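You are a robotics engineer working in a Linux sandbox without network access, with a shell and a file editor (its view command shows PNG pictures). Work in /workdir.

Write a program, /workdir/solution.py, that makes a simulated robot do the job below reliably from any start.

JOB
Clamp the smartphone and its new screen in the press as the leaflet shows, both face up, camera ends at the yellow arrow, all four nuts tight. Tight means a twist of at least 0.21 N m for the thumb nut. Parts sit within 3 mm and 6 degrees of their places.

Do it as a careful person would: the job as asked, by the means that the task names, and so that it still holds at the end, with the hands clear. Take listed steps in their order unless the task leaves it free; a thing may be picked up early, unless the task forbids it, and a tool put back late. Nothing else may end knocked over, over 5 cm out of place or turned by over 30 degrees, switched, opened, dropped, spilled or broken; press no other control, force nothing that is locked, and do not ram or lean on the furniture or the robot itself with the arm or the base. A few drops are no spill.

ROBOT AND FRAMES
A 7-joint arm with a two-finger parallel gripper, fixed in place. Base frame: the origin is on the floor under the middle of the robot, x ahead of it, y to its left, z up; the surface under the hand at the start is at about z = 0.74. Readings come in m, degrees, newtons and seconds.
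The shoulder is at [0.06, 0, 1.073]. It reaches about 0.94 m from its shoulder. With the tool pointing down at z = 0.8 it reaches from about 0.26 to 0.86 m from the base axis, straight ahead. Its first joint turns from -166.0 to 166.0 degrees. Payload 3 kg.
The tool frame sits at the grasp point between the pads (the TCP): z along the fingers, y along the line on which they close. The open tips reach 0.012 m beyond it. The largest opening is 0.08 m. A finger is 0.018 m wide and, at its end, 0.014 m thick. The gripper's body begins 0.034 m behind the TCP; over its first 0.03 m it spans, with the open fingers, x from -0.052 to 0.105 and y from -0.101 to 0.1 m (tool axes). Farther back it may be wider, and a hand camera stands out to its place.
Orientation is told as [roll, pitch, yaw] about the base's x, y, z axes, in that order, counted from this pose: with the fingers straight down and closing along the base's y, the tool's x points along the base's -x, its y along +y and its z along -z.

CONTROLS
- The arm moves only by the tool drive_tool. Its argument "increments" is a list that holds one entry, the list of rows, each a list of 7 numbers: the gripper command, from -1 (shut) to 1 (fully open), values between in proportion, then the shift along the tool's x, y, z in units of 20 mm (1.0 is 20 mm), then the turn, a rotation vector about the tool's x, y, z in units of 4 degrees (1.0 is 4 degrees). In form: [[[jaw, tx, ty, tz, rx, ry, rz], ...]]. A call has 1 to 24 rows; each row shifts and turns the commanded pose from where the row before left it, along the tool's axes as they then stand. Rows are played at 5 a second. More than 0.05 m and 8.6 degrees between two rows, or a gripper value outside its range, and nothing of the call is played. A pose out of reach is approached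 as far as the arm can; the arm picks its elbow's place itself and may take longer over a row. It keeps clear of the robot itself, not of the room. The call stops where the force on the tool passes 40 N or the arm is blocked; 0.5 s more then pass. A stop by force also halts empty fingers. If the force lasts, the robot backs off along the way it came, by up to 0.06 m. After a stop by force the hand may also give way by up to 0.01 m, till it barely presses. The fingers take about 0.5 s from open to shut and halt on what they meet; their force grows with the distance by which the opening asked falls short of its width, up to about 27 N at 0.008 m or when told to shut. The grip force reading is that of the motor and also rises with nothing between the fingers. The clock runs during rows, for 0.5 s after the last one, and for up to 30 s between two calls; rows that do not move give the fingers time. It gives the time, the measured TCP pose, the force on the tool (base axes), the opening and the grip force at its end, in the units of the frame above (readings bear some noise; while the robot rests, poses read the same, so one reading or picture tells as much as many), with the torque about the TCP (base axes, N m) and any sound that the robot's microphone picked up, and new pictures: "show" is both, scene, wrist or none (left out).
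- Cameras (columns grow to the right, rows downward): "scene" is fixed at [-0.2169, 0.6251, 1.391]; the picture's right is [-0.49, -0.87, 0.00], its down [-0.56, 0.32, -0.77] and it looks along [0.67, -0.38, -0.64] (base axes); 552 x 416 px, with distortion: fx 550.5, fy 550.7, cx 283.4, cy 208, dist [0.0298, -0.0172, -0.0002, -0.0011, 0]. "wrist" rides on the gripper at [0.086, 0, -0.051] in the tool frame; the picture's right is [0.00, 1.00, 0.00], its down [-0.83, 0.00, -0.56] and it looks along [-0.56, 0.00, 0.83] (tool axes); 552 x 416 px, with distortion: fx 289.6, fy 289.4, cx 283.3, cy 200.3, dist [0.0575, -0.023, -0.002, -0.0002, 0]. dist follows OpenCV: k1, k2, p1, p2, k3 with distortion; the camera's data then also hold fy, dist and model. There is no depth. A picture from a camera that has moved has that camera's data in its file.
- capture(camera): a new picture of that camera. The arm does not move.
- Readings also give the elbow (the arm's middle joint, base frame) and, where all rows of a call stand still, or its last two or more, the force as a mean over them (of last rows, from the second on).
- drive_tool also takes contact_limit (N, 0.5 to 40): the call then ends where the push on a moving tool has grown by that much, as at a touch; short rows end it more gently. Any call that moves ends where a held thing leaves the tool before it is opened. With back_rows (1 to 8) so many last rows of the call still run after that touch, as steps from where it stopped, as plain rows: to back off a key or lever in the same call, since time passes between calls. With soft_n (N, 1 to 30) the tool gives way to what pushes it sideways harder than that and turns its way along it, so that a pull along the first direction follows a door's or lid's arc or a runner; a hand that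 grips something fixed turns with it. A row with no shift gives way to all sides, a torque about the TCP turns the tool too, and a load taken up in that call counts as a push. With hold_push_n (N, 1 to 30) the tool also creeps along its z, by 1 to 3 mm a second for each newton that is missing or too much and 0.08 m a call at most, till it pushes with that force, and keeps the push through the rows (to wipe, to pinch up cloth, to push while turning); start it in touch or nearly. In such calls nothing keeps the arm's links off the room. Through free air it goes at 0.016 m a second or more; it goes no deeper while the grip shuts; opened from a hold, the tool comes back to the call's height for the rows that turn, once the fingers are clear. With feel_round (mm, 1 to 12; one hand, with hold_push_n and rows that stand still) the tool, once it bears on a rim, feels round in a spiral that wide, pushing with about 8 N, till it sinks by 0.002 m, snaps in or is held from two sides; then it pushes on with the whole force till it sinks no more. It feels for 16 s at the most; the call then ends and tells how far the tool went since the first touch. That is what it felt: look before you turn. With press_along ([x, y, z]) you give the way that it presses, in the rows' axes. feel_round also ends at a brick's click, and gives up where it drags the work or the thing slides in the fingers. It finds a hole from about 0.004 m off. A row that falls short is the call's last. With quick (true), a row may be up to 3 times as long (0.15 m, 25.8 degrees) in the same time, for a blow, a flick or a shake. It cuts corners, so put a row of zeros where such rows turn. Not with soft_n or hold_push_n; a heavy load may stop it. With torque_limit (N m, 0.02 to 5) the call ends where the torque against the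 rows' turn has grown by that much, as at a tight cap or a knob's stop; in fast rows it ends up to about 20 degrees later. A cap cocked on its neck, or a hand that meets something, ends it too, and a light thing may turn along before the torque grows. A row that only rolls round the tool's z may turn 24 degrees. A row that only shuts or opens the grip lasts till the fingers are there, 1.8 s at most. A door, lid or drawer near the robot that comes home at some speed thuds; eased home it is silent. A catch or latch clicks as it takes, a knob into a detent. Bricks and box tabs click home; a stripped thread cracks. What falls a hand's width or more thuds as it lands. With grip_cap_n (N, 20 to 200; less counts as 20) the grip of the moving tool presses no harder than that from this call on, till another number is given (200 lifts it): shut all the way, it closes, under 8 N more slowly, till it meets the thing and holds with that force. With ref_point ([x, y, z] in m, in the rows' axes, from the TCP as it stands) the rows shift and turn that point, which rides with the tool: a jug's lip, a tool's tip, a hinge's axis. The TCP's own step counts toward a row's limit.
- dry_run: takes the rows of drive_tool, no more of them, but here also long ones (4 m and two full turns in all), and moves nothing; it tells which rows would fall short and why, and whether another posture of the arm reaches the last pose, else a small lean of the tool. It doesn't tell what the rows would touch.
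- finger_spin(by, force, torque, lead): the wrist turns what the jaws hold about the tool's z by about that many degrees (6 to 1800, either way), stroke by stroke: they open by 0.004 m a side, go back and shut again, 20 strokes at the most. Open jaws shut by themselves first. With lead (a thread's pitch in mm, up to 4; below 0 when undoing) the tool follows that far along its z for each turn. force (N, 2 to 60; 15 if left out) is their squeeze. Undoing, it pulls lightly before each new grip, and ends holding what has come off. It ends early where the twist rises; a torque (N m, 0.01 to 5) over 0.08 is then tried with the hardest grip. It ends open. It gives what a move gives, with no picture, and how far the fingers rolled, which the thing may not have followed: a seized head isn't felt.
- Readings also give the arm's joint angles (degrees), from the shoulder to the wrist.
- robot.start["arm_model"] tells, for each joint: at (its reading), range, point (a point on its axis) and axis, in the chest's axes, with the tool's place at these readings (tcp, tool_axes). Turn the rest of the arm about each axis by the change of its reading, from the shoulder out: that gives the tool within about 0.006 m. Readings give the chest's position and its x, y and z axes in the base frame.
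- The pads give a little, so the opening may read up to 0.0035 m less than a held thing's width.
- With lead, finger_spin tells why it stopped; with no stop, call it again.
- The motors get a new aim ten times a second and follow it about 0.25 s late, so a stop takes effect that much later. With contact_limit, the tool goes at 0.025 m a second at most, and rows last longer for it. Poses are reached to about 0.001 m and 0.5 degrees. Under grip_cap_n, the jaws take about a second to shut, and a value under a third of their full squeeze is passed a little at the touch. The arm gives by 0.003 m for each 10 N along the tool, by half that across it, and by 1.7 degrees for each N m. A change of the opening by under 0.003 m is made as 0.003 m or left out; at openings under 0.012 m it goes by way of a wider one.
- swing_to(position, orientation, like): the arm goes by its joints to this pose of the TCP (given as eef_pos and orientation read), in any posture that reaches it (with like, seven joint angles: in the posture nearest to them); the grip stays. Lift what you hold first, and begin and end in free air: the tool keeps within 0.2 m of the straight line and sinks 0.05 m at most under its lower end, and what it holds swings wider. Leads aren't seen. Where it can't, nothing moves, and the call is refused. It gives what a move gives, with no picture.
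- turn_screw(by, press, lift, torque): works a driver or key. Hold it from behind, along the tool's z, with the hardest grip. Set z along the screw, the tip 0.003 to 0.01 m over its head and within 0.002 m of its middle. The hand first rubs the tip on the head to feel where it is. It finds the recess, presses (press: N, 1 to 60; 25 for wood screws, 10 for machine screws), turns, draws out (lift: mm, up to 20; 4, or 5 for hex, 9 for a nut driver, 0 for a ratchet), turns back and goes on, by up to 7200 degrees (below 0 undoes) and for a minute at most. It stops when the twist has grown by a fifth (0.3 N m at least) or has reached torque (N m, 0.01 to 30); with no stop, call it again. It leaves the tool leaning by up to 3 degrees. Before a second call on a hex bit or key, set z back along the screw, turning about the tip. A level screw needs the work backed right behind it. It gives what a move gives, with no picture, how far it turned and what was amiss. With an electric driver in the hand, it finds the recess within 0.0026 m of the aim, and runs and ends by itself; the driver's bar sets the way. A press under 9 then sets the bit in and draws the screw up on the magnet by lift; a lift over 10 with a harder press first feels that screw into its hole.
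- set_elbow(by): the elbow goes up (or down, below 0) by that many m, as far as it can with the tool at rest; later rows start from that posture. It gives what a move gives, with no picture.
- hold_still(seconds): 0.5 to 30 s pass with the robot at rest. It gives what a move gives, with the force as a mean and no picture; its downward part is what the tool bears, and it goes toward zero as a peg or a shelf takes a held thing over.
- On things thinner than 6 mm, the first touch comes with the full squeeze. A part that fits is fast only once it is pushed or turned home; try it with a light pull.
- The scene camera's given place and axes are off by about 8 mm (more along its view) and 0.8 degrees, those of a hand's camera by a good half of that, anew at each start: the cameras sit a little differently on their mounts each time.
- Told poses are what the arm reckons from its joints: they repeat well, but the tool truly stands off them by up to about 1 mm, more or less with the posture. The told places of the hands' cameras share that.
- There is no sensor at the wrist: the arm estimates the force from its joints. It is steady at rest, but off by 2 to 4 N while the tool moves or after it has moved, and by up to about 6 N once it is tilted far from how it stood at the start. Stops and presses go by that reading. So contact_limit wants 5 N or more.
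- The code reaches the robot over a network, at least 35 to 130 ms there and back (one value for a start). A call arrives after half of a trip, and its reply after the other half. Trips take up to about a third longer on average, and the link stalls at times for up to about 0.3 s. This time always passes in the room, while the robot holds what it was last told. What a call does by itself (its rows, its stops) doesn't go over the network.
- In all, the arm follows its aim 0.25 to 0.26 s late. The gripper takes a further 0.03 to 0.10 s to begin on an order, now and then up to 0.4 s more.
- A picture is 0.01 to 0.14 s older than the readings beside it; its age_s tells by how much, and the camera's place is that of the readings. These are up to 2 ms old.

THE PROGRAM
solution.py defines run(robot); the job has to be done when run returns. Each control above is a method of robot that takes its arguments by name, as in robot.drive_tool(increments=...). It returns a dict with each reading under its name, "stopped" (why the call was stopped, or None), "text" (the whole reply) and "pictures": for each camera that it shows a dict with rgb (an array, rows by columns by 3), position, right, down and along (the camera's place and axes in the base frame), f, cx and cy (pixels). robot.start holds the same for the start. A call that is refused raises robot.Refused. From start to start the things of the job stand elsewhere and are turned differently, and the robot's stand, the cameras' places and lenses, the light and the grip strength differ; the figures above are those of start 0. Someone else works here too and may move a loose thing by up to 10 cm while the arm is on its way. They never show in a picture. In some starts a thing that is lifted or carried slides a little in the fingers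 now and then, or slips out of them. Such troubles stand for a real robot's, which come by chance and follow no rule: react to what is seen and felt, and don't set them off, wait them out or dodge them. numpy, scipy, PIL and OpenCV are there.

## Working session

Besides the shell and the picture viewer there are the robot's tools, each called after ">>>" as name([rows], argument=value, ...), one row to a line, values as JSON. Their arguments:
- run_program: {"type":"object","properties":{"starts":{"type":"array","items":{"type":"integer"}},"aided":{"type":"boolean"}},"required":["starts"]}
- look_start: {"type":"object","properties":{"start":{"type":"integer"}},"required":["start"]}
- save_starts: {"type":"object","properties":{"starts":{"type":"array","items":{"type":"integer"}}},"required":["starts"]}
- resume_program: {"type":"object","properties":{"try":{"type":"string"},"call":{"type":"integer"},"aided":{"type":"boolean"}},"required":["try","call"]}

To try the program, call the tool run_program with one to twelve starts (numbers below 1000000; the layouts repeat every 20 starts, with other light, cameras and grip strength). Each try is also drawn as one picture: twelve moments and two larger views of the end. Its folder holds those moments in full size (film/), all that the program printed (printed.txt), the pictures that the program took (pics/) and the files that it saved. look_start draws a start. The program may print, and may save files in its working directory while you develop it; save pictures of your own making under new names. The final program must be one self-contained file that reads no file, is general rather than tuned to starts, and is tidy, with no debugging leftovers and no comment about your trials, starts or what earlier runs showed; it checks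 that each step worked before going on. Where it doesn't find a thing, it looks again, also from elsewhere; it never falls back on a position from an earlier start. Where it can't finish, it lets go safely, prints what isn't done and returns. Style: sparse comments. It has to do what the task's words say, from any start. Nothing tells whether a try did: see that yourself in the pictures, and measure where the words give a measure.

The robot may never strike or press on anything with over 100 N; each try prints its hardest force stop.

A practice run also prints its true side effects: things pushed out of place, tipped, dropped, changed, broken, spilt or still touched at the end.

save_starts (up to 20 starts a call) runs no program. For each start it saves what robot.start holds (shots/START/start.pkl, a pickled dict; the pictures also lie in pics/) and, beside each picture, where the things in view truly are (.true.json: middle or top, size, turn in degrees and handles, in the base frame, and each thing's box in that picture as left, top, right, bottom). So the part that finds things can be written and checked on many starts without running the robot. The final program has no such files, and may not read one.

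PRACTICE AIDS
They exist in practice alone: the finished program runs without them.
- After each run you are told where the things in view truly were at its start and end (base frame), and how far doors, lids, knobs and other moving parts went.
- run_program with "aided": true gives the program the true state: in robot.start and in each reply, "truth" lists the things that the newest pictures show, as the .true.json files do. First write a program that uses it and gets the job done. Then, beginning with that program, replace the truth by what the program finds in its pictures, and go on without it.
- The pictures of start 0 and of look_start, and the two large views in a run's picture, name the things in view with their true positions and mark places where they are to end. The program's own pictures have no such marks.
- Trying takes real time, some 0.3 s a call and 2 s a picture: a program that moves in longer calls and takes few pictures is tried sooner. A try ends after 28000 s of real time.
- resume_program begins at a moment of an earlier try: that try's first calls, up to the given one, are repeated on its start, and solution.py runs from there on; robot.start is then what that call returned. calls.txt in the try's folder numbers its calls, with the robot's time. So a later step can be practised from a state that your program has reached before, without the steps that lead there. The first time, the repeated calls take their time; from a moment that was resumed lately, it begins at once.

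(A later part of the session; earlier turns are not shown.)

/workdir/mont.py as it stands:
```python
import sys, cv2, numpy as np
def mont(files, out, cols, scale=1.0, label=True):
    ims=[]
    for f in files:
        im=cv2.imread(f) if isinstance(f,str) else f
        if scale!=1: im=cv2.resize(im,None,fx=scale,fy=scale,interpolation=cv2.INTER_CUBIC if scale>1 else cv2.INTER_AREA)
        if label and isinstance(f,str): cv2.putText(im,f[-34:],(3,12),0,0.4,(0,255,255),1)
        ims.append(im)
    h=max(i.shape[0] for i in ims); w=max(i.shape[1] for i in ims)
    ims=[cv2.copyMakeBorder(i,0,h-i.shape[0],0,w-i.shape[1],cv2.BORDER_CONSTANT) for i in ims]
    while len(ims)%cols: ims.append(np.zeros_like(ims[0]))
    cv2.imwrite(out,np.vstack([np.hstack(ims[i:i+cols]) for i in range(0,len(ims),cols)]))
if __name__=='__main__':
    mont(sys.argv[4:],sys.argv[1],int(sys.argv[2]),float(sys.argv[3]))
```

```bash
cd /workdir; cat > lib0.py <<'E'
import numpy as np, cv2, pickle
from scipy.spatial.transform import Rotation as Rot
R0=np.diag([-1.,1,-1])
def ori2R(o): return Rot.from_euler('xyz',o,degrees=True).as_matrix()@R0
def R2ori(R): return Rot.from_matrix(R@R0).as_euler('xyz',degrees=True)
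def toolR(yaw,pitch=0,roll=0): return ori2R([roll,pitch,yaw])
class Cam:
    def __init__(s,p):
        s.p=np.array(p['position'],float); R=np.array([p['right'],p['down'],p['along']],float)
        u,_,vt=np.linalg.svd(R); s.R=u@vt
        s.K=np.array([[p['f'],0,p['cx']],[0,p.get('fy',p['f']),p['cy']],[0,0,1.]]); s.d=np.array(p.get('dist',np.zeros(5)),float)
        s.rgb=p.get('rgb')
    def proj(s,P):
        P=np.asarray(P,float); q=(P-s.p)@s.R.T
        x=q[...,0]/q[...,2]; y=q[...,1]/q[...,2]; r=x*x+y*y; k1,k2,p1,p2,k3=s.d
        g=1+r*(k1+r*(k2+r*k3))
        return np.stack([(x*g+2*p1*x*y+p2*(r+2*x*x))*s.K[0,0]+s.K[0,2],(y*g+p1*(r+2*y*y)+2*p2*x*y)*s.K[1,1]+s.K[1,2]],-1)
    def ray(s,uv):
        n=cv2.undistortPoints(np.asarray(uv,float).reshape(-1,1,2),s.K,s.d).reshape(-1,2)
        return np.c_[n,np.ones(len(n))]@s.R
    def at(s,uv,z):
        r=s.ray(uv); return s.p+r*((z-s.p[2])/r[:,2])[:,None]
class Arm:
    def __init__(s,robot):
        s.r=robot; s.jaw=1.; s.take(robot.start); s.shots=[]
    def take(s,o):
        s.o=o; s.p=np.array(o['eef_pos']); s.R=ori2R(o['orientation']); return o
    def move(s,p,R,step=.04,ang=8,**k):
        p=np.array(p,float)
        for _ in range(6):
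            rv=Rot.from_matrix(s.R.T@R).as_rotvec(); d=p-s.p
            n=int(max(1,np.ceil(np.linalg.norm(d)/step),np.ceil(np.degrees(np.linalg.norm(rv))/ang)))
            rows=[];Rc=s.R
            for i in range(min(n,22)):
                rows.append([s.jaw,*(Rc.T@d/n/.02),*(np.degrees(rv)/n/4)]); Rc=Rc@Rot.from_rotvec(rv/n).as_matrix()
            rows.append([s.jaw,0,0,0,0,0,0])
            s.take(s.r.drive_tool(increments=[[[float(x) for x in r] for r in rows]],**k))
            if n<=22 or s.o['stopped']: break
        print('move',np.round(p,4),np.round(R2ori(R),1),'->',s.o['eef_pos'],s.o['orientation'],s.o['stopped'],s.o['joint angles'],s.o['wrist_force'])
        return s.o
    def shot(s,cam='wrist'):
        o=s.r.capture(camera=cam); pic=o['pictures'][cam]; s.shots.append((pic,{k:v for k,v in s.o.items() if k!='pictures'})); return Cam(pic)
    def save(s): pickle.dump(s.shots,open('shots.pkl','wb'))
E
python3 - <<'E'
from lib0 import *
s=pickle.load(open('shots/0/start.pkl','rb'))
c=Cam(s['pictures']['scene']); w=Cam(s['pictures']['wrist'])
print(c.at([[151,238],[222,255],[265,172],[195,160]],0.752))
print(w.at([[228,145],[293,186],[222,278],[165,243]],0.752))
print(c.at([[60,262],[155,135]],0.745))
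s=pickle.load(open('shots/1/start.pkl','rb'))
c=Cam(s['pictures']['scene'])
print(c.at([[183,198],[228,232],[289,183],[245,155]],0.752))
print(c.at([[146,190],[272,115]],0.745))
E
```

```text
[[0.48712668 0.48526629 0.752     ]
 [0.39107312 0.39779032 0.752     ]
 [0.55897873 0.22910136 0.752     ]
 [0.66387081 0.33266195 0.752     ]]
[[0.391846   0.38701954 0.752     ]
 [0.45958454 0.48052751 0.752     ]
 [0.67071693 0.34587502 0.752     ]
 [0.57847756 0.25629321 0.752     ]]
[[0.51252173 0.63071359 0.745     ]
 [0.80279168 0.36860174 0.745     ]]
[[0.47124932 0.58870571 0.752     ]
 [0.36567134 0.48680625 0.752     ]
 [0.49942935 0.3441913  0.752     ]
 [0.60298137 0.4447227  0.752     ]]
[[0.50932806 0.67731354 0.745     ]
 [0.76318197 0.36784564 0.745     ]]
```

```bash
cd /workdir; cat lib0.py > solution.py; cat >> solution.py <<'E'
CAM=np.array([.086,0,-.051])
def run(robot):
    a=Arm(robot)
    u=np.array([np.cos(np.radians(48)),np.sin(np.radians(48)),0]); l=np.array([-u[1],u[0],0]); z=np.array([0,0,1.])
    up=u*.5+z*.866; n=-u*.866+z*.5
    b=np.array([.655,.5,.745])
    R=toolR(48,-26)
    a.move([.45,.3,1.05],R)
    a.move(b+.15*up+.3*n-R@CAM,R); a.shot(); a.shot('scene')
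    for h in (.2,.1):
        for s in ((.11,0,-.11) if h>.15 else (-.11,0,.11)):
            a.move(b+h*up+s*l+.19*n-R@CAM,R); a.shot()
    R=toolR(48)
    c=np.array([.53,.365,0])
    a.move(c+[0,0,1.0],R); a.shot()
    a.move(c+[0,0,.9],R); a.shot()
    a.move(c+[0,0,.84],R); a.shot()
    for p in ([.337,.51,.83],[.273,.449,.8],[.21,.39,.79],[.357,.329,.80],[.441,.267,.8],[.305,.246,.8],[.517,.124,.79],[.70,.2,.82]):
        a.move(a.p*[1,1,0]+[0,0,.88],R)
        a.move([p[0],p[1],.88],R)
        a.move(p,R); a.shot()
    a.save()
E
```

```text
(no output)
```

>>> run_program(starts=[0], aided=true)

```text
start 0: the program ran to its end; ended at 55 s after 54 calls; force stops 0; side effects: none; picture: runs/003_start0/film.png
truly, at the start (base frame, m): end fence middle [0.357, 0.329, 0.75], turned -104.0 degrees; end fence middle [0.441, 0.267, 0.75], turned -166.0 degrees; red silicone pad middle [0.402, 0.572, 0.753], turned -46.0 degrees; open smartphone middle [0.337, 0.51, 0.754], turned -46.0 degrees; new screen middle [0.273, 0.449, 0.752], turned -46.0 degrees; green foam pad middle [0.747, 0.238, 0.753], turned -50.0 degrees; pressure block middle [0.679, 0.18, 0.755], turned -50.0 degrees; clamp bar middle [0.388, 0.125, 0.745], turned 38.0 degrees; clamp bar middle [0.305, 0.246, 0.745], turned 52.0 degrees; washer middle [0.17, 0.438, 0.752], turned -46.0 degrees; washer middle [0.199, 0.408, 0.752], turned -46.0 degrees; washer middle [0.228, 0.377, 0.752], turned -46.0 degrees; washer middle [0.257, 0.347, 0.752], turned -46.0 degrees; thumb nut middle [0.466, 0.184, 0.747], turned 141.0 degrees; thumb nut middle [0.576, 0.098, 0.751], turned 144.0 degrees; thumb nut middle [0.517, 0.124, 0.751], turned 127.0 degrees
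truly, at the end (base frame, m): end fence middle [0.357, 0.329, 0.75], turned -104.0 degrees; end fence middle [0.441, 0.267, 0.75], turned -166.0 degrees; red silicone pad middle [0.402, 0.572, 0.753], turned -46.0 degrees; open smartphone middle [0.337, 0.51, 0.754], turned -46.0 degrees; new screen middle [0.273, 0.449, 0.752], turned -46.0 degrees; green foam pad middle [0.747, 0.238, 0.753], turned -50.0 degrees; pressure block middle [0.679, 0.18, 0.755], turned -50.0 degrees; clamp bar middle [0.388, 0.125, 0.745], turned 38.0 degrees; clamp bar middle [0.305, 0.246, 0.745], turned 52.0 degrees; washer middle [0.17, 0.438, 0.752], turned -46.0 degrees; washer middle [0.199, 0.408, 0.752], turned -46.0 degrees; washer middle [0.228, 0.377, 0.752], turned -46.0 degrees; washer middle [0.257, 0.347, 0.752], turned -46.0 degrees; thumb nut middle [0.466, 0.184, 0.747], turned 141.0 degrees; thumb nut middle [0.576, 0.098, 0.751], turned 144.0 degrees; thumb nut middle [0.517, 0.124, 0.751], turned 127.0 degrees
 47.7] None [94.5, -0.5, -25.5, 152.9, -0.8, 27.8, 22.0] [0.1, -0.7, -0.5]
move [0.21 0.39 0.79] [ 0.  0. 48.] -> [0.21, 0.3907, 0.7893] [0.4, 0.0, 48.2] None [90.6, 17.3, -16.9, 150.6, 23.2, 13.6, 3.5] [0.1, 0.3, -0.7]
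move [0.21   0.3907 0.88  ] [ 0.  0. 48.] -> [0.2096, 0.3906, 0.8806] [-0.2, -0.2, 48.2] None [98.0, -0.7, -29.1, 153.0, -1.2, 27.5, 21.8] [0.4, 0.6, -1.9]
move [0.357 0.329 0.88 ] [ 0.  0. 48.] -> [0.3558, 0.3281, 0.8795] [0.0, -0.1, 47.8] None [84.7, 3.5, -36.1, 148.7, 4.4, 28.5, -3.0] [-0.8, 0.0, -0.8]
move [0.357 0.329 0.8  ] [ 0.  0. 48.] -> [0.3573, 0.3294, 0.7999] [0.2, 0.1, 47.8] None [80.0, 19.3, -27.1, 145.9, 28.2, 19.0, -20.5] [0.2, 0.9, -1.1]
move [0.3573 0.3294 0.88  ] [ 0.  0. 48.] -> [0.3573, 0.3289, 0.88] [0.1, -0.1, 48.3] None [88.1, 3.8, -39.5, 148.4, 5.3, 28.6, -4.2] [0.7, 0.8, 0.8]
move [0.441 0.267 0.88 ] [ 0.  0. 48.] -> [0.4413, 0.2669, 0.8805] [-0.3, 0.2, 47.9] None [78.2, 8.0, -41.9, 143.9, 9.8, 30.6, -19.8] [0.6, -0.6, -0.6]
move [0.441 0.267 0.8  ] [ 0.  0. 48.] -> [0.441, 0.2679, 0.7998] [-0.2, -0.1, 47.9] None [70.3, 22.5, -30.1, 141.7, 31.1, 21.4, -35.1] [-0.3, -0.7, 0.4]
move [0.441  0.2679 0.88  ] [ 0.  0. 48.] -> [0.4405, 0.2676, 0.8802] [0.3, 0.1, 47.9] None [78.9, 8.1, -42.5, 143.9, 11.3, 30.7, -21.0] [-0.3, 0.3, -0.7]
move [0.305 0.246 0.88 ] [ 0.  0. 48.] -> [0.3053, 0.2459, 0.8802] [0.0, -0.1, 48.4] None [80.8, -13.8, -40.7, 165.2, -20.2, 26.7, 10.7] [0.8, -0.8, 0.0]
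move [0.305 0.246 0.8  ] [ 0.  0. 48.] -> [0.3058, 0.245, 0.7994] [0.1, 0.0, 48.0] None [79.4, 9.3, -27.4, 163.2, 27.2, 9.5, -22.5] [1.1, 0.0, 0.5]
move [0.3058 0.245  0.88  ] [ 0.  0. 48.] -> [0.3053, 0.2449, 0.8806] [0.0, -0.1, 47.9] None [81.4, -14.1, -41.6, 165.2, -20.9, 27.0, 11.5] [1.2, 0.1, 0.8]
move [0.517 0.124 0.88 ] [ 0.  0. 48.] -> [0.5166, 0.1235, 0.8799] [0.1, 0.0, 47.9] None [73.8, 13.1, -56.4, 142.0, 20.9, 32.4, -47.7] [-0.8, -1.0, 0.0]
move [0.517 0.124 0.79 ] [ 0.  0. 48.] -> [0.5165, 0.1244, 0.7903] [-0.4, 0.0, 48.0] None [57.7, 27.5, -36.2, 138.8, 41.4, 23.8, -62.1] [0.0, -0.3, 0.4]
move [0.5165 0.1244 0.88  ] [ 0.  0. 48.] -> [0.517, 0.1242, 0.8799] [0.1, 0.2, 47.9] None [72.9, 13.0, -55.6, 141.8, 20.2, 32.6, -47.1] [0.7, -0.3, -0.5]
move [0.7  0.2  0.88] [ 0.  0. 48.] -> [0.7001, 0.2007, 0.8797] [0.1, 0.3, 47.9] None [51.8, 42.7, -40.7, 97.0, 33.4, 53.4, -49.9] [0.7, 0.4, 0.7]
move [0.7  0.2  0.82] [ 0.  0. 48.] -> [0.701, 0.2, 0.8205] [0.2, -0.3, 47.9] None [48.5, 47.8, -36.1, 96.6, 36.6, 47.8, -51.8] [0.9, 0.4, 1.2]
```

```bash
cd /workdir; ls runs/003_start0 runs/003_start0/pics | tr '\n' ' '; head -5 runs/003_start0/calls.txt; python3 mont.py v/a.png 3 1.2 $(ls runs/003_start0/pics/*wrist.png | sed -n 3,8p);  python3 mont.py v/b.png 3 1.2 $(ls runs/003_start0/pics/*wrist.png | sed -n 9,20p); ls runs/003_start0/pics/*wrist.png | sed -n 1,2p
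```

```text
runs/003_start0: calls.txt film film.png pics printed.txt shots.pkl solution.py  runs/003_start0/pics: 000_scene.json 000_scene.png 000_wrist.json 000_wrist.png 003_wrist.json 003_wrist.png 004_scene.json 004_scene.png 006_wrist.json 006_wrist.png 008_wrist.json 008_wrist.png 011_wrist.json 011_wrist.png 013_wrist.json 013_wrist.png 015_wrist.json 015_wrist.png 017_wrist.json 017_wrist.png 020_wrist.json 020_wrist.png 022_wrist.json 022_wrist.png 024_wrist.json 024_wrist.png 029_wrist.json 029_wrist.png 034_wrist.json 034_wrist.png 038_wrist.json 038_wrist.png 043_wrist.json 043_wrist.png 048_wrist.json 048_wrist.png 053_wrist.json 053_wrist.png 058_wrist.json 058_wrist.png 062_wrist.json 062_wrist.png 1 2.2 s drive_tool
2 4.3 s drive_tool
3 4.4 s capture
4 4.5 s capture
5 6.2 s drive_tool
runs/003_start0/pics/000_wrist.png
runs/003_start0/pics/003_wrist.png
```

View /workdir/v/a.png

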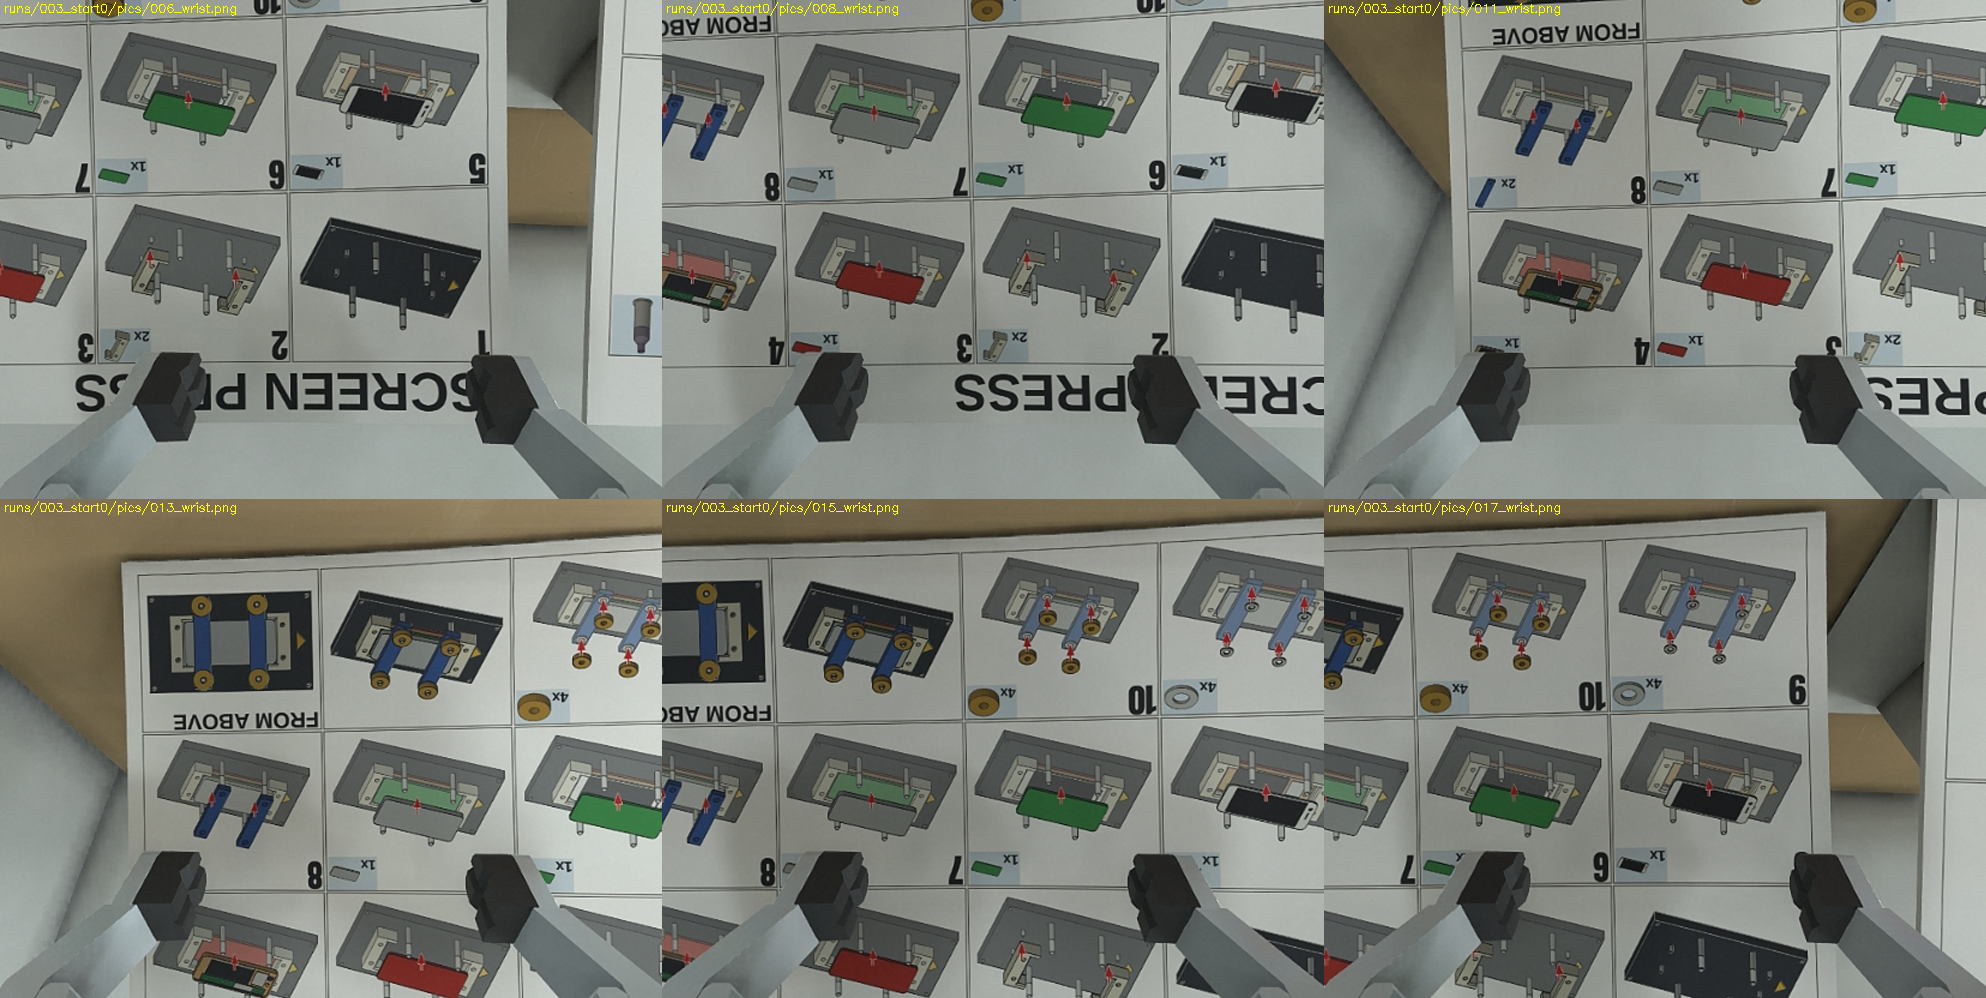

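View /workdir/v/b.png

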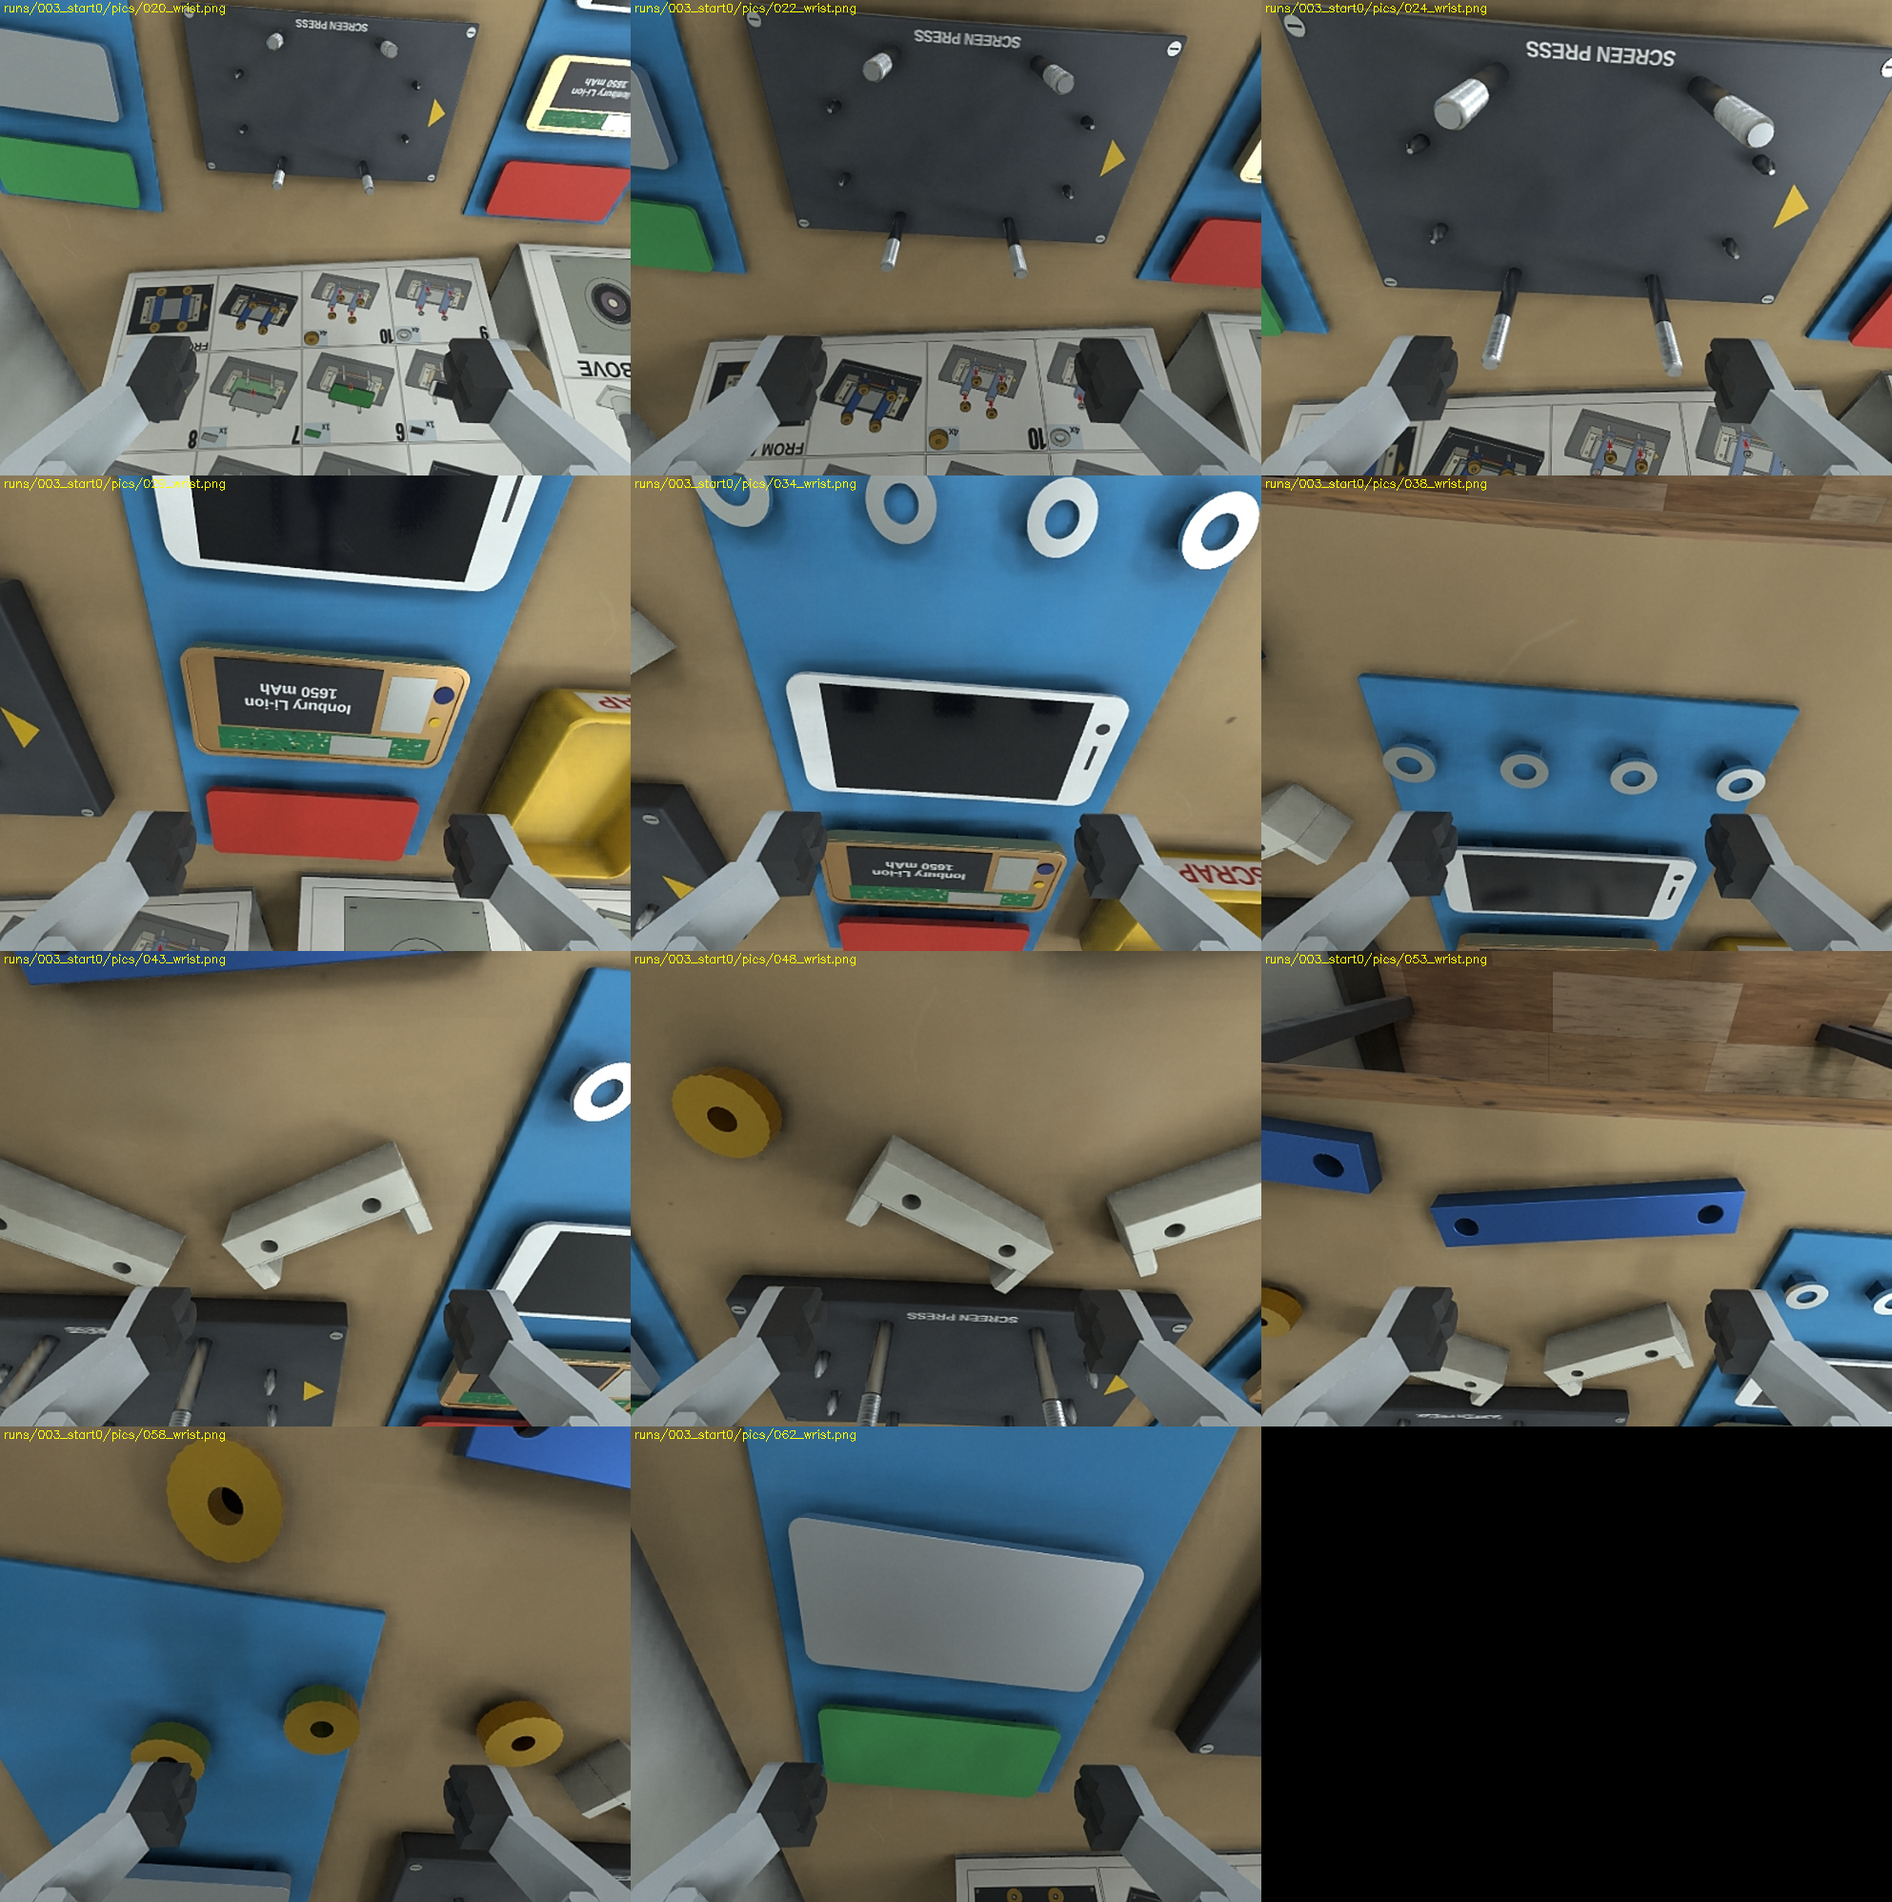

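```bash
cd /workdir; sed -i "s/^        print('move'.*/        if s.o['stopped'] or np.linalg.norm(s.p-p)>.003: print('move',np.round(p,3),np.round(R2ori(R)),'->',s.o['eef_pos'],s.o['stopped'],s.o['joint angles'])/" lib0.py; cat lib0.py > solution.py; cat >> solution.py <<'E'
CAM=np.array([.086,0,-.051]); AX=np.array([-.5627,0,.8266])
def view(a,c,yaw,tilt,d):
    R=toolR(yaw,34.2-tilt)
    p=np.array(c)-d*R@AX-R@CAM
    if p[2]<.835: print('low',p)
    a.move(p,R); a.shot()
def run(robot):
    a=Arm(robot)
    c=[.53,.365,.76]
    a.move([.45,.3,1.0],toolR(45))
    for yaw,tilt,d in ((45,10,.3),(45,10,.2),(45,34,.2),(45,50,.2),(0,34,.2),(-45,34,.2),(-45,10,.2),(0,20,.25),(90,34,.2),(135,34,.2),(135,10,.2),(135,50,.22),(170,34,.22),(90,20,.3)):
        view(a,c,yaw,tilt,d)
    a.move([.45,.3,.95],toolR(45))
    for yaw in (135,90,45):
        a.move([.36,.25,.9],toolR(yaw)); a.shot('scene')
    for c in ([.40,.30,.75],[.305,.246,.75],[.466,.184,.75],[.679,.18,.755],[.21,.39,.752],[.273,.449,.752],[.337,.51,.755]):
        for yaw,tilt,d in ((45,10,.19),(45,40,.19),(135,25,.18)):
            view(a,c,yaw,tilt,d)
    a.move([.36,.3,.95],toolR(45))
    for j in (1,.5,0,-.5,-1):
        a.jaw=j; a.take(robot.drive_tool(increments=[[[j,0,0,0,0,0,0]]*4])); a.shot(); print(a.o['grip_width'])
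    print(a.o['text'])
    a.save()
E
```

```text
(no output)
```

>>> run_program(starts=[0], aided=true)

```text
start 0: the program ran to its end; ended at 107 s after 89 calls; force stops 0; side effects: none; picture: runs/004_start0/film.png
truly, at the start (base frame, m): end fence middle [0.357, 0.329, 0.75], turned -104.0 degrees; end fence middle [0.441, 0.267, 0.75], turned -166.0 degrees; red silicone pad middle [0.402, 0.572, 0.753], turned -46.0 degrees; open smartphone middle [0.337, 0.51, 0.754], turned -46.0 degrees; new screen middle [0.273, 0.449, 0.752], turned -46.0 degrees; green foam pad middle [0.747, 0.238, 0.753], turned -50.0 degrees; pressure block middle [0.679, 0.18, 0.755], turned -50.0 degrees; clamp bar middle [0.388, 0.125, 0.745], turned 38.0 degrees; clamp bar middle [0.305, 0.246, 0.745], turned 52.0 degrees; washer middle [0.17, 0.438, 0.752], turned -46.0 degrees; washer middle [0.199, 0.408, 0.752], turned -46.0 degrees; washer middle [0.228, 0.377, 0.752], turned -46.0 degrees; washer middle [0.257, 0.347, 0.752], turned -46.0 degrees; thumb nut middle [0.466, 0.184, 0.747], turned 141.0 degrees; thumb nut middle [0.576, 0.098, 0.751], turned 144.0 degrees; thumb nut middle [0.517, 0.124, 0.751], turned 127.0 degrees
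truly, at the end (base frame, m): end fence middle [0.357, 0.329, 0.75], turned -104.0 degrees; end fence middle [0.441, 0.267, 0.75], turned -166.0 degrees; red silicone pad middle [0.402, 0.572, 0.753], turned -46.0 degrees; open smartphone middle [0.337, 0.51, 0.754], turned -46.0 degrees; new screen middle [0.273, 0.449, 0.752], turned -46.0 degrees; green foam pad middle [0.747, 0.238, 0.753], turned -50.0 degrees; pressure block middle [0.679, 0.18, 0.755], turned -50.0 degrees; clamp bar middle [0.388, 0.125, 0.745], turned 38.0 degrees; clamp bar middle [0.305, 0.246, 0.745], turned 52.0 degrees; washer middle [0.17, 0.438, 0.752], turned -46.0 degrees; washer middle [0.199, 0.408, 0.752], turned -46.0 degrees; washer middle [0.228, 0.377, 0.752], turned -46.0 degrees; washer middle [0.257, 0.347, 0.752], turned -46.0 degrees; thumb nut middle [0.466, 0.184, 0.747], turned 141.0 degrees; thumb nut middle [0.576, 0.098, 0.751], turned 144.0 degrees; thumb nut middle [0.517, 0.124, 0.751], turned 127.0 degrees
0.0802
0.06
0.0399
0.0201
0.0
time: 106.7
eef_pos: [0.3595, 0.3004, 0.9506]
orientation: [-0.1, 0.0, 44.7]
wrist_force: [-1.0, 0.1, -0.4]
mean force: [-1.03, 0.07, -0.36]
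torque: [-0.17, -0.24, 0.05]
grip_width: 0.0
grasp_force: 21.0
joint angles: [98.4, -16.8, -54.9, 149.3, -20.7, 42.4, 15.6]
elbow: [0.1329, -0.036, 1.3889]
joints allow a turn about the tool's z of: [110.0, -250.0]
chest position: [0.0, 0.0, 1.073]
chest axes: [[1.0, 0.0, 0.0], [0.0, 1.0, 0.0], [0.0, 0.0, 1.0]]
```

```bash
cd /workdir; python3 mont.py v/a.png 3 1.2 $(ls runs/004_start0/pics/*.png | sed -n '4p;6p;8p;12p;14p;17,19p;41p')
```

```text
(no output)
```

View /workdir/v/a.png

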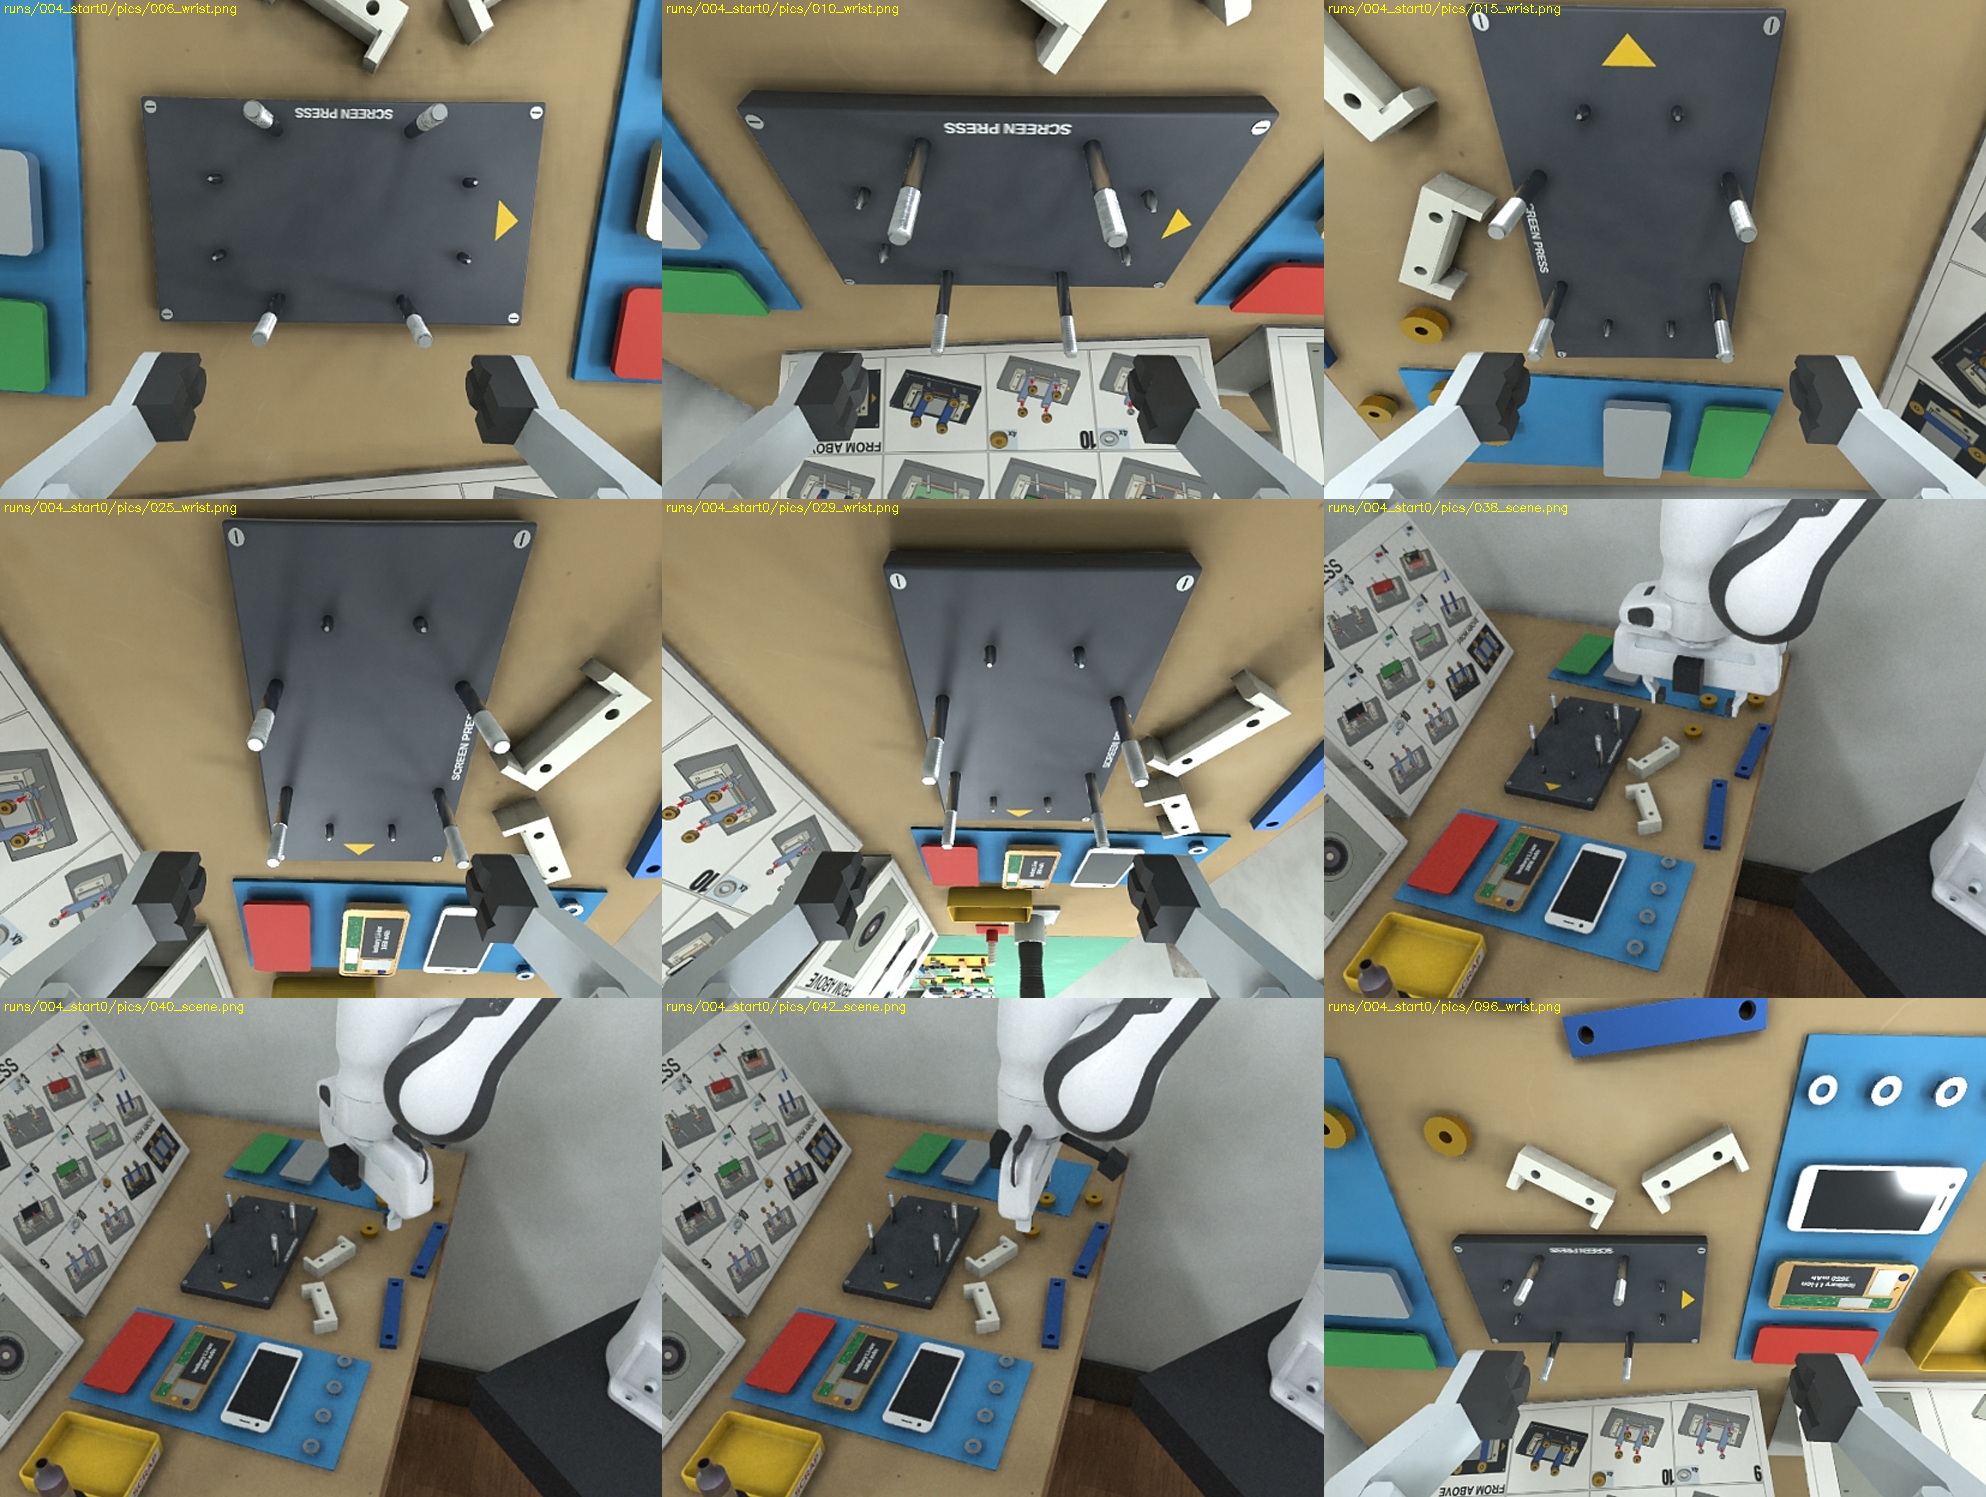

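```bash
cd /workdir; cat > tri.py <<'E'
from lib0 import *
import json
from scipy.optimize import least_squares
np.set_printoptions(precision=4,suppress=True,linewidth=150)
def cam(run,n,c='wrist'):
    p=json.load(open(f'runs/{run}/pics/{n:03d}_{c}.json')); p['rgb']=cv2.imread(f'runs/{run}/pics/{n:03d}_{c}.png')[...,::-1]; return Cam(p)
def tri(obs):
    A=np.zeros((3,3));b=np.zeros(3)
    for c,uv in obs:
        r=c.ray(uv)[0]; r/=np.linalg.norm(r); M=np.eye(3)-np.outer(r,r); A+=M;b+=M@c.p
    return np.linalg.solve(A,b)
if __name__=='__main__':
    D={6:((0,0),[(150,106),(536,112),(513,318),(167,314),(499,200),(518,220),(495,240),(251,109),(439,112),(425,341),(257,339),(211,179),(475,183),(467,260),(216,257),(142,96),(545,102),(520,325),(160,321)]),
    10:((662,0),[(754,122),(1261,127),(1159,284),(850,281),(1178,208),(1192,224),(1162,238),(899,240),(1117,243),(1070,353),(938,351),(860,207),(1153,210),(1127,263),(883,261),(737,108),(1279,114),(1163,288),(845,285)]),
    25:((0,499),[(521,539),(437,859),None,(236,538),(374,844),(358,855),(343,844),(502,747),(463,863),(273,861),(256,744),(423,630),(393,838),(329,837),(326,628),(537,522),(441,863),None,(222,520)]),
    15:((1324,0),[(1562,354),(1481,21),(1772,25),None,(1601,66),(1627,33),(1656,66),(1537,355),(1497,232),(1749,236),(1726,357),(1607,333),(1581,118),(1679,119),(1671,334),None,None,None,None])}
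    C={n:cam('004_start0',n) for n in D}
    N=19
    ob=[[(n,(np.array(D[n][1][i])-D[n][0]+.5)/1.2-.5) for n in D if D[n][1][i]] for i in range(N)]
    P=np.array([tri([(C[n],uv) for n,uv in o]) for o in ob])
    base={n:(C[n].p.copy(),C[n].R.copy()) for n in D}
    def res(x):
        for n in D:
            p,R=base[n]; C[n].p=p+R.T@x[:3]; C[n].R=Rot.from_rotvec(x[3:6]).as_matrix()@R
        Q=x[6:].reshape(-1,3)
        return np.concatenate([C[n].proj(Q[i])-uv for i in range(N) for n,uv in ob[i]]+[x[:3]/.005*.5,x[3:6]/.008*.5])
    r=least_squares(res,np.r_[np.zeros(6),P.ravel()]); print(r.x[:6],np.std(r.fun))
    Q=r.x[6:].reshape(-1,3); c=Q[7:11].mean(0); ex=(Q[0]+Q[3]-Q[1]-Q[2]); a=np.arctan2(ex[1],ex[0]); print(c,np.degrees(a))
    print(np.round((Q-[c[0],c[1],.74])@Rot.from_euler('z',a).as_matrix()*1000,1))
E
python3 tri.py
```

```text
[-0.0002 -0.0009  0.0005  0.002  -0.0032  0.0092] 0.5570144022972133
[0.5176 0.3558 0.8106] -44.9494250044725
[[ 103.1  -58.3   17.5]
 [-103.2  -58.5   17.5]
 [-103.3   58.4   17.3]
 [ 102.8   58.2   18. ]
 [ -88.5  -11.8   17.1]
 [-100.4   -0.2   17.3]
 [ -88.6   11.5   17.3]
 [  36.9  -48.5   70.8]
 [ -37.1  -48.6   70.9]
 [ -36.8   48.8   70.3]
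 [  37.1   48.3   70.2]
 [  69.6  -21.3   27.7]
 [ -69.8  -21.1   27.9]
 [ -69.6   21.5   27.5]
 [  69.8   21.5   27.3]
 [ 108.3  -63.4   15.4]
 [-108.   -63.5   16.5]
 [-107.8   63.1   17.3]
 [ 108.3   63.3   16.8]]
```

```bash
cd /workdir; python3 - <<'E'
import json,collections
S=collections.defaultdict(set)
for i in range(20):
    for c in ('scene','wrist'):
        for t in json.load(open(f'shots/{i}/pics/000_{c}.true.json'))['things']:
            S[t['name']].add((tuple(t['size']),tuple(sorted(set(t)-{'name','centre','size','yaw','tilt','foot_top_z','box'}))))
for k,v in S.items(): print(k,v)
E
cat > crop.py <<'E'
import cv2,numpy as np
from mont import mont
def crop(f,x,y,w,h,s): 
    im=cv2.imread(f)[y:y+h,x:x+w]; return cv2.resize(im,None,fx=s,fy=s,interpolation=cv2.INTER_CUBIC)
E
python3 - <<'E'
from crop import *
mont([crop('runs/003_start0/pics/048_wrist.png',170,140,230,180,3),crop('runs/004_start0/pics/025_wrist.png',370,110,182,220,2.5),crop('runs/003_start0/pics/024_wrist.png',100,30,180,200,2.7),crop('runs/003_start0/pics/038_wrist.png',250,210,220,140,3),crop('runs/004_start0/pics/006_wrist.png',80,270,140,110,4.5),crop('runs/003_start0/pics/058_wrist.png',130,0,200,170,3)],'v/a.png',3)
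E
```

```text
end fence {((0.031, 0.076, 0.02), ())}
red silicone pad {((0.124, 0.059, 0.004), ())}
open smartphone {((0.124, 0.059, 0.007), ())}
new screen {((0.124, 0.059, 0.002), ())}
green foam pad {((0.124, 0.059, 0.004), ())}
pressure block {((0.124, 0.059, 0.008), ())}
clamp bar {((0.022, 0.124, 0.01), ())}
washer {((0.018, 0.017, 0.002), ())}
thumb nut {((0.028, 0.028, 0.014), ())}
```

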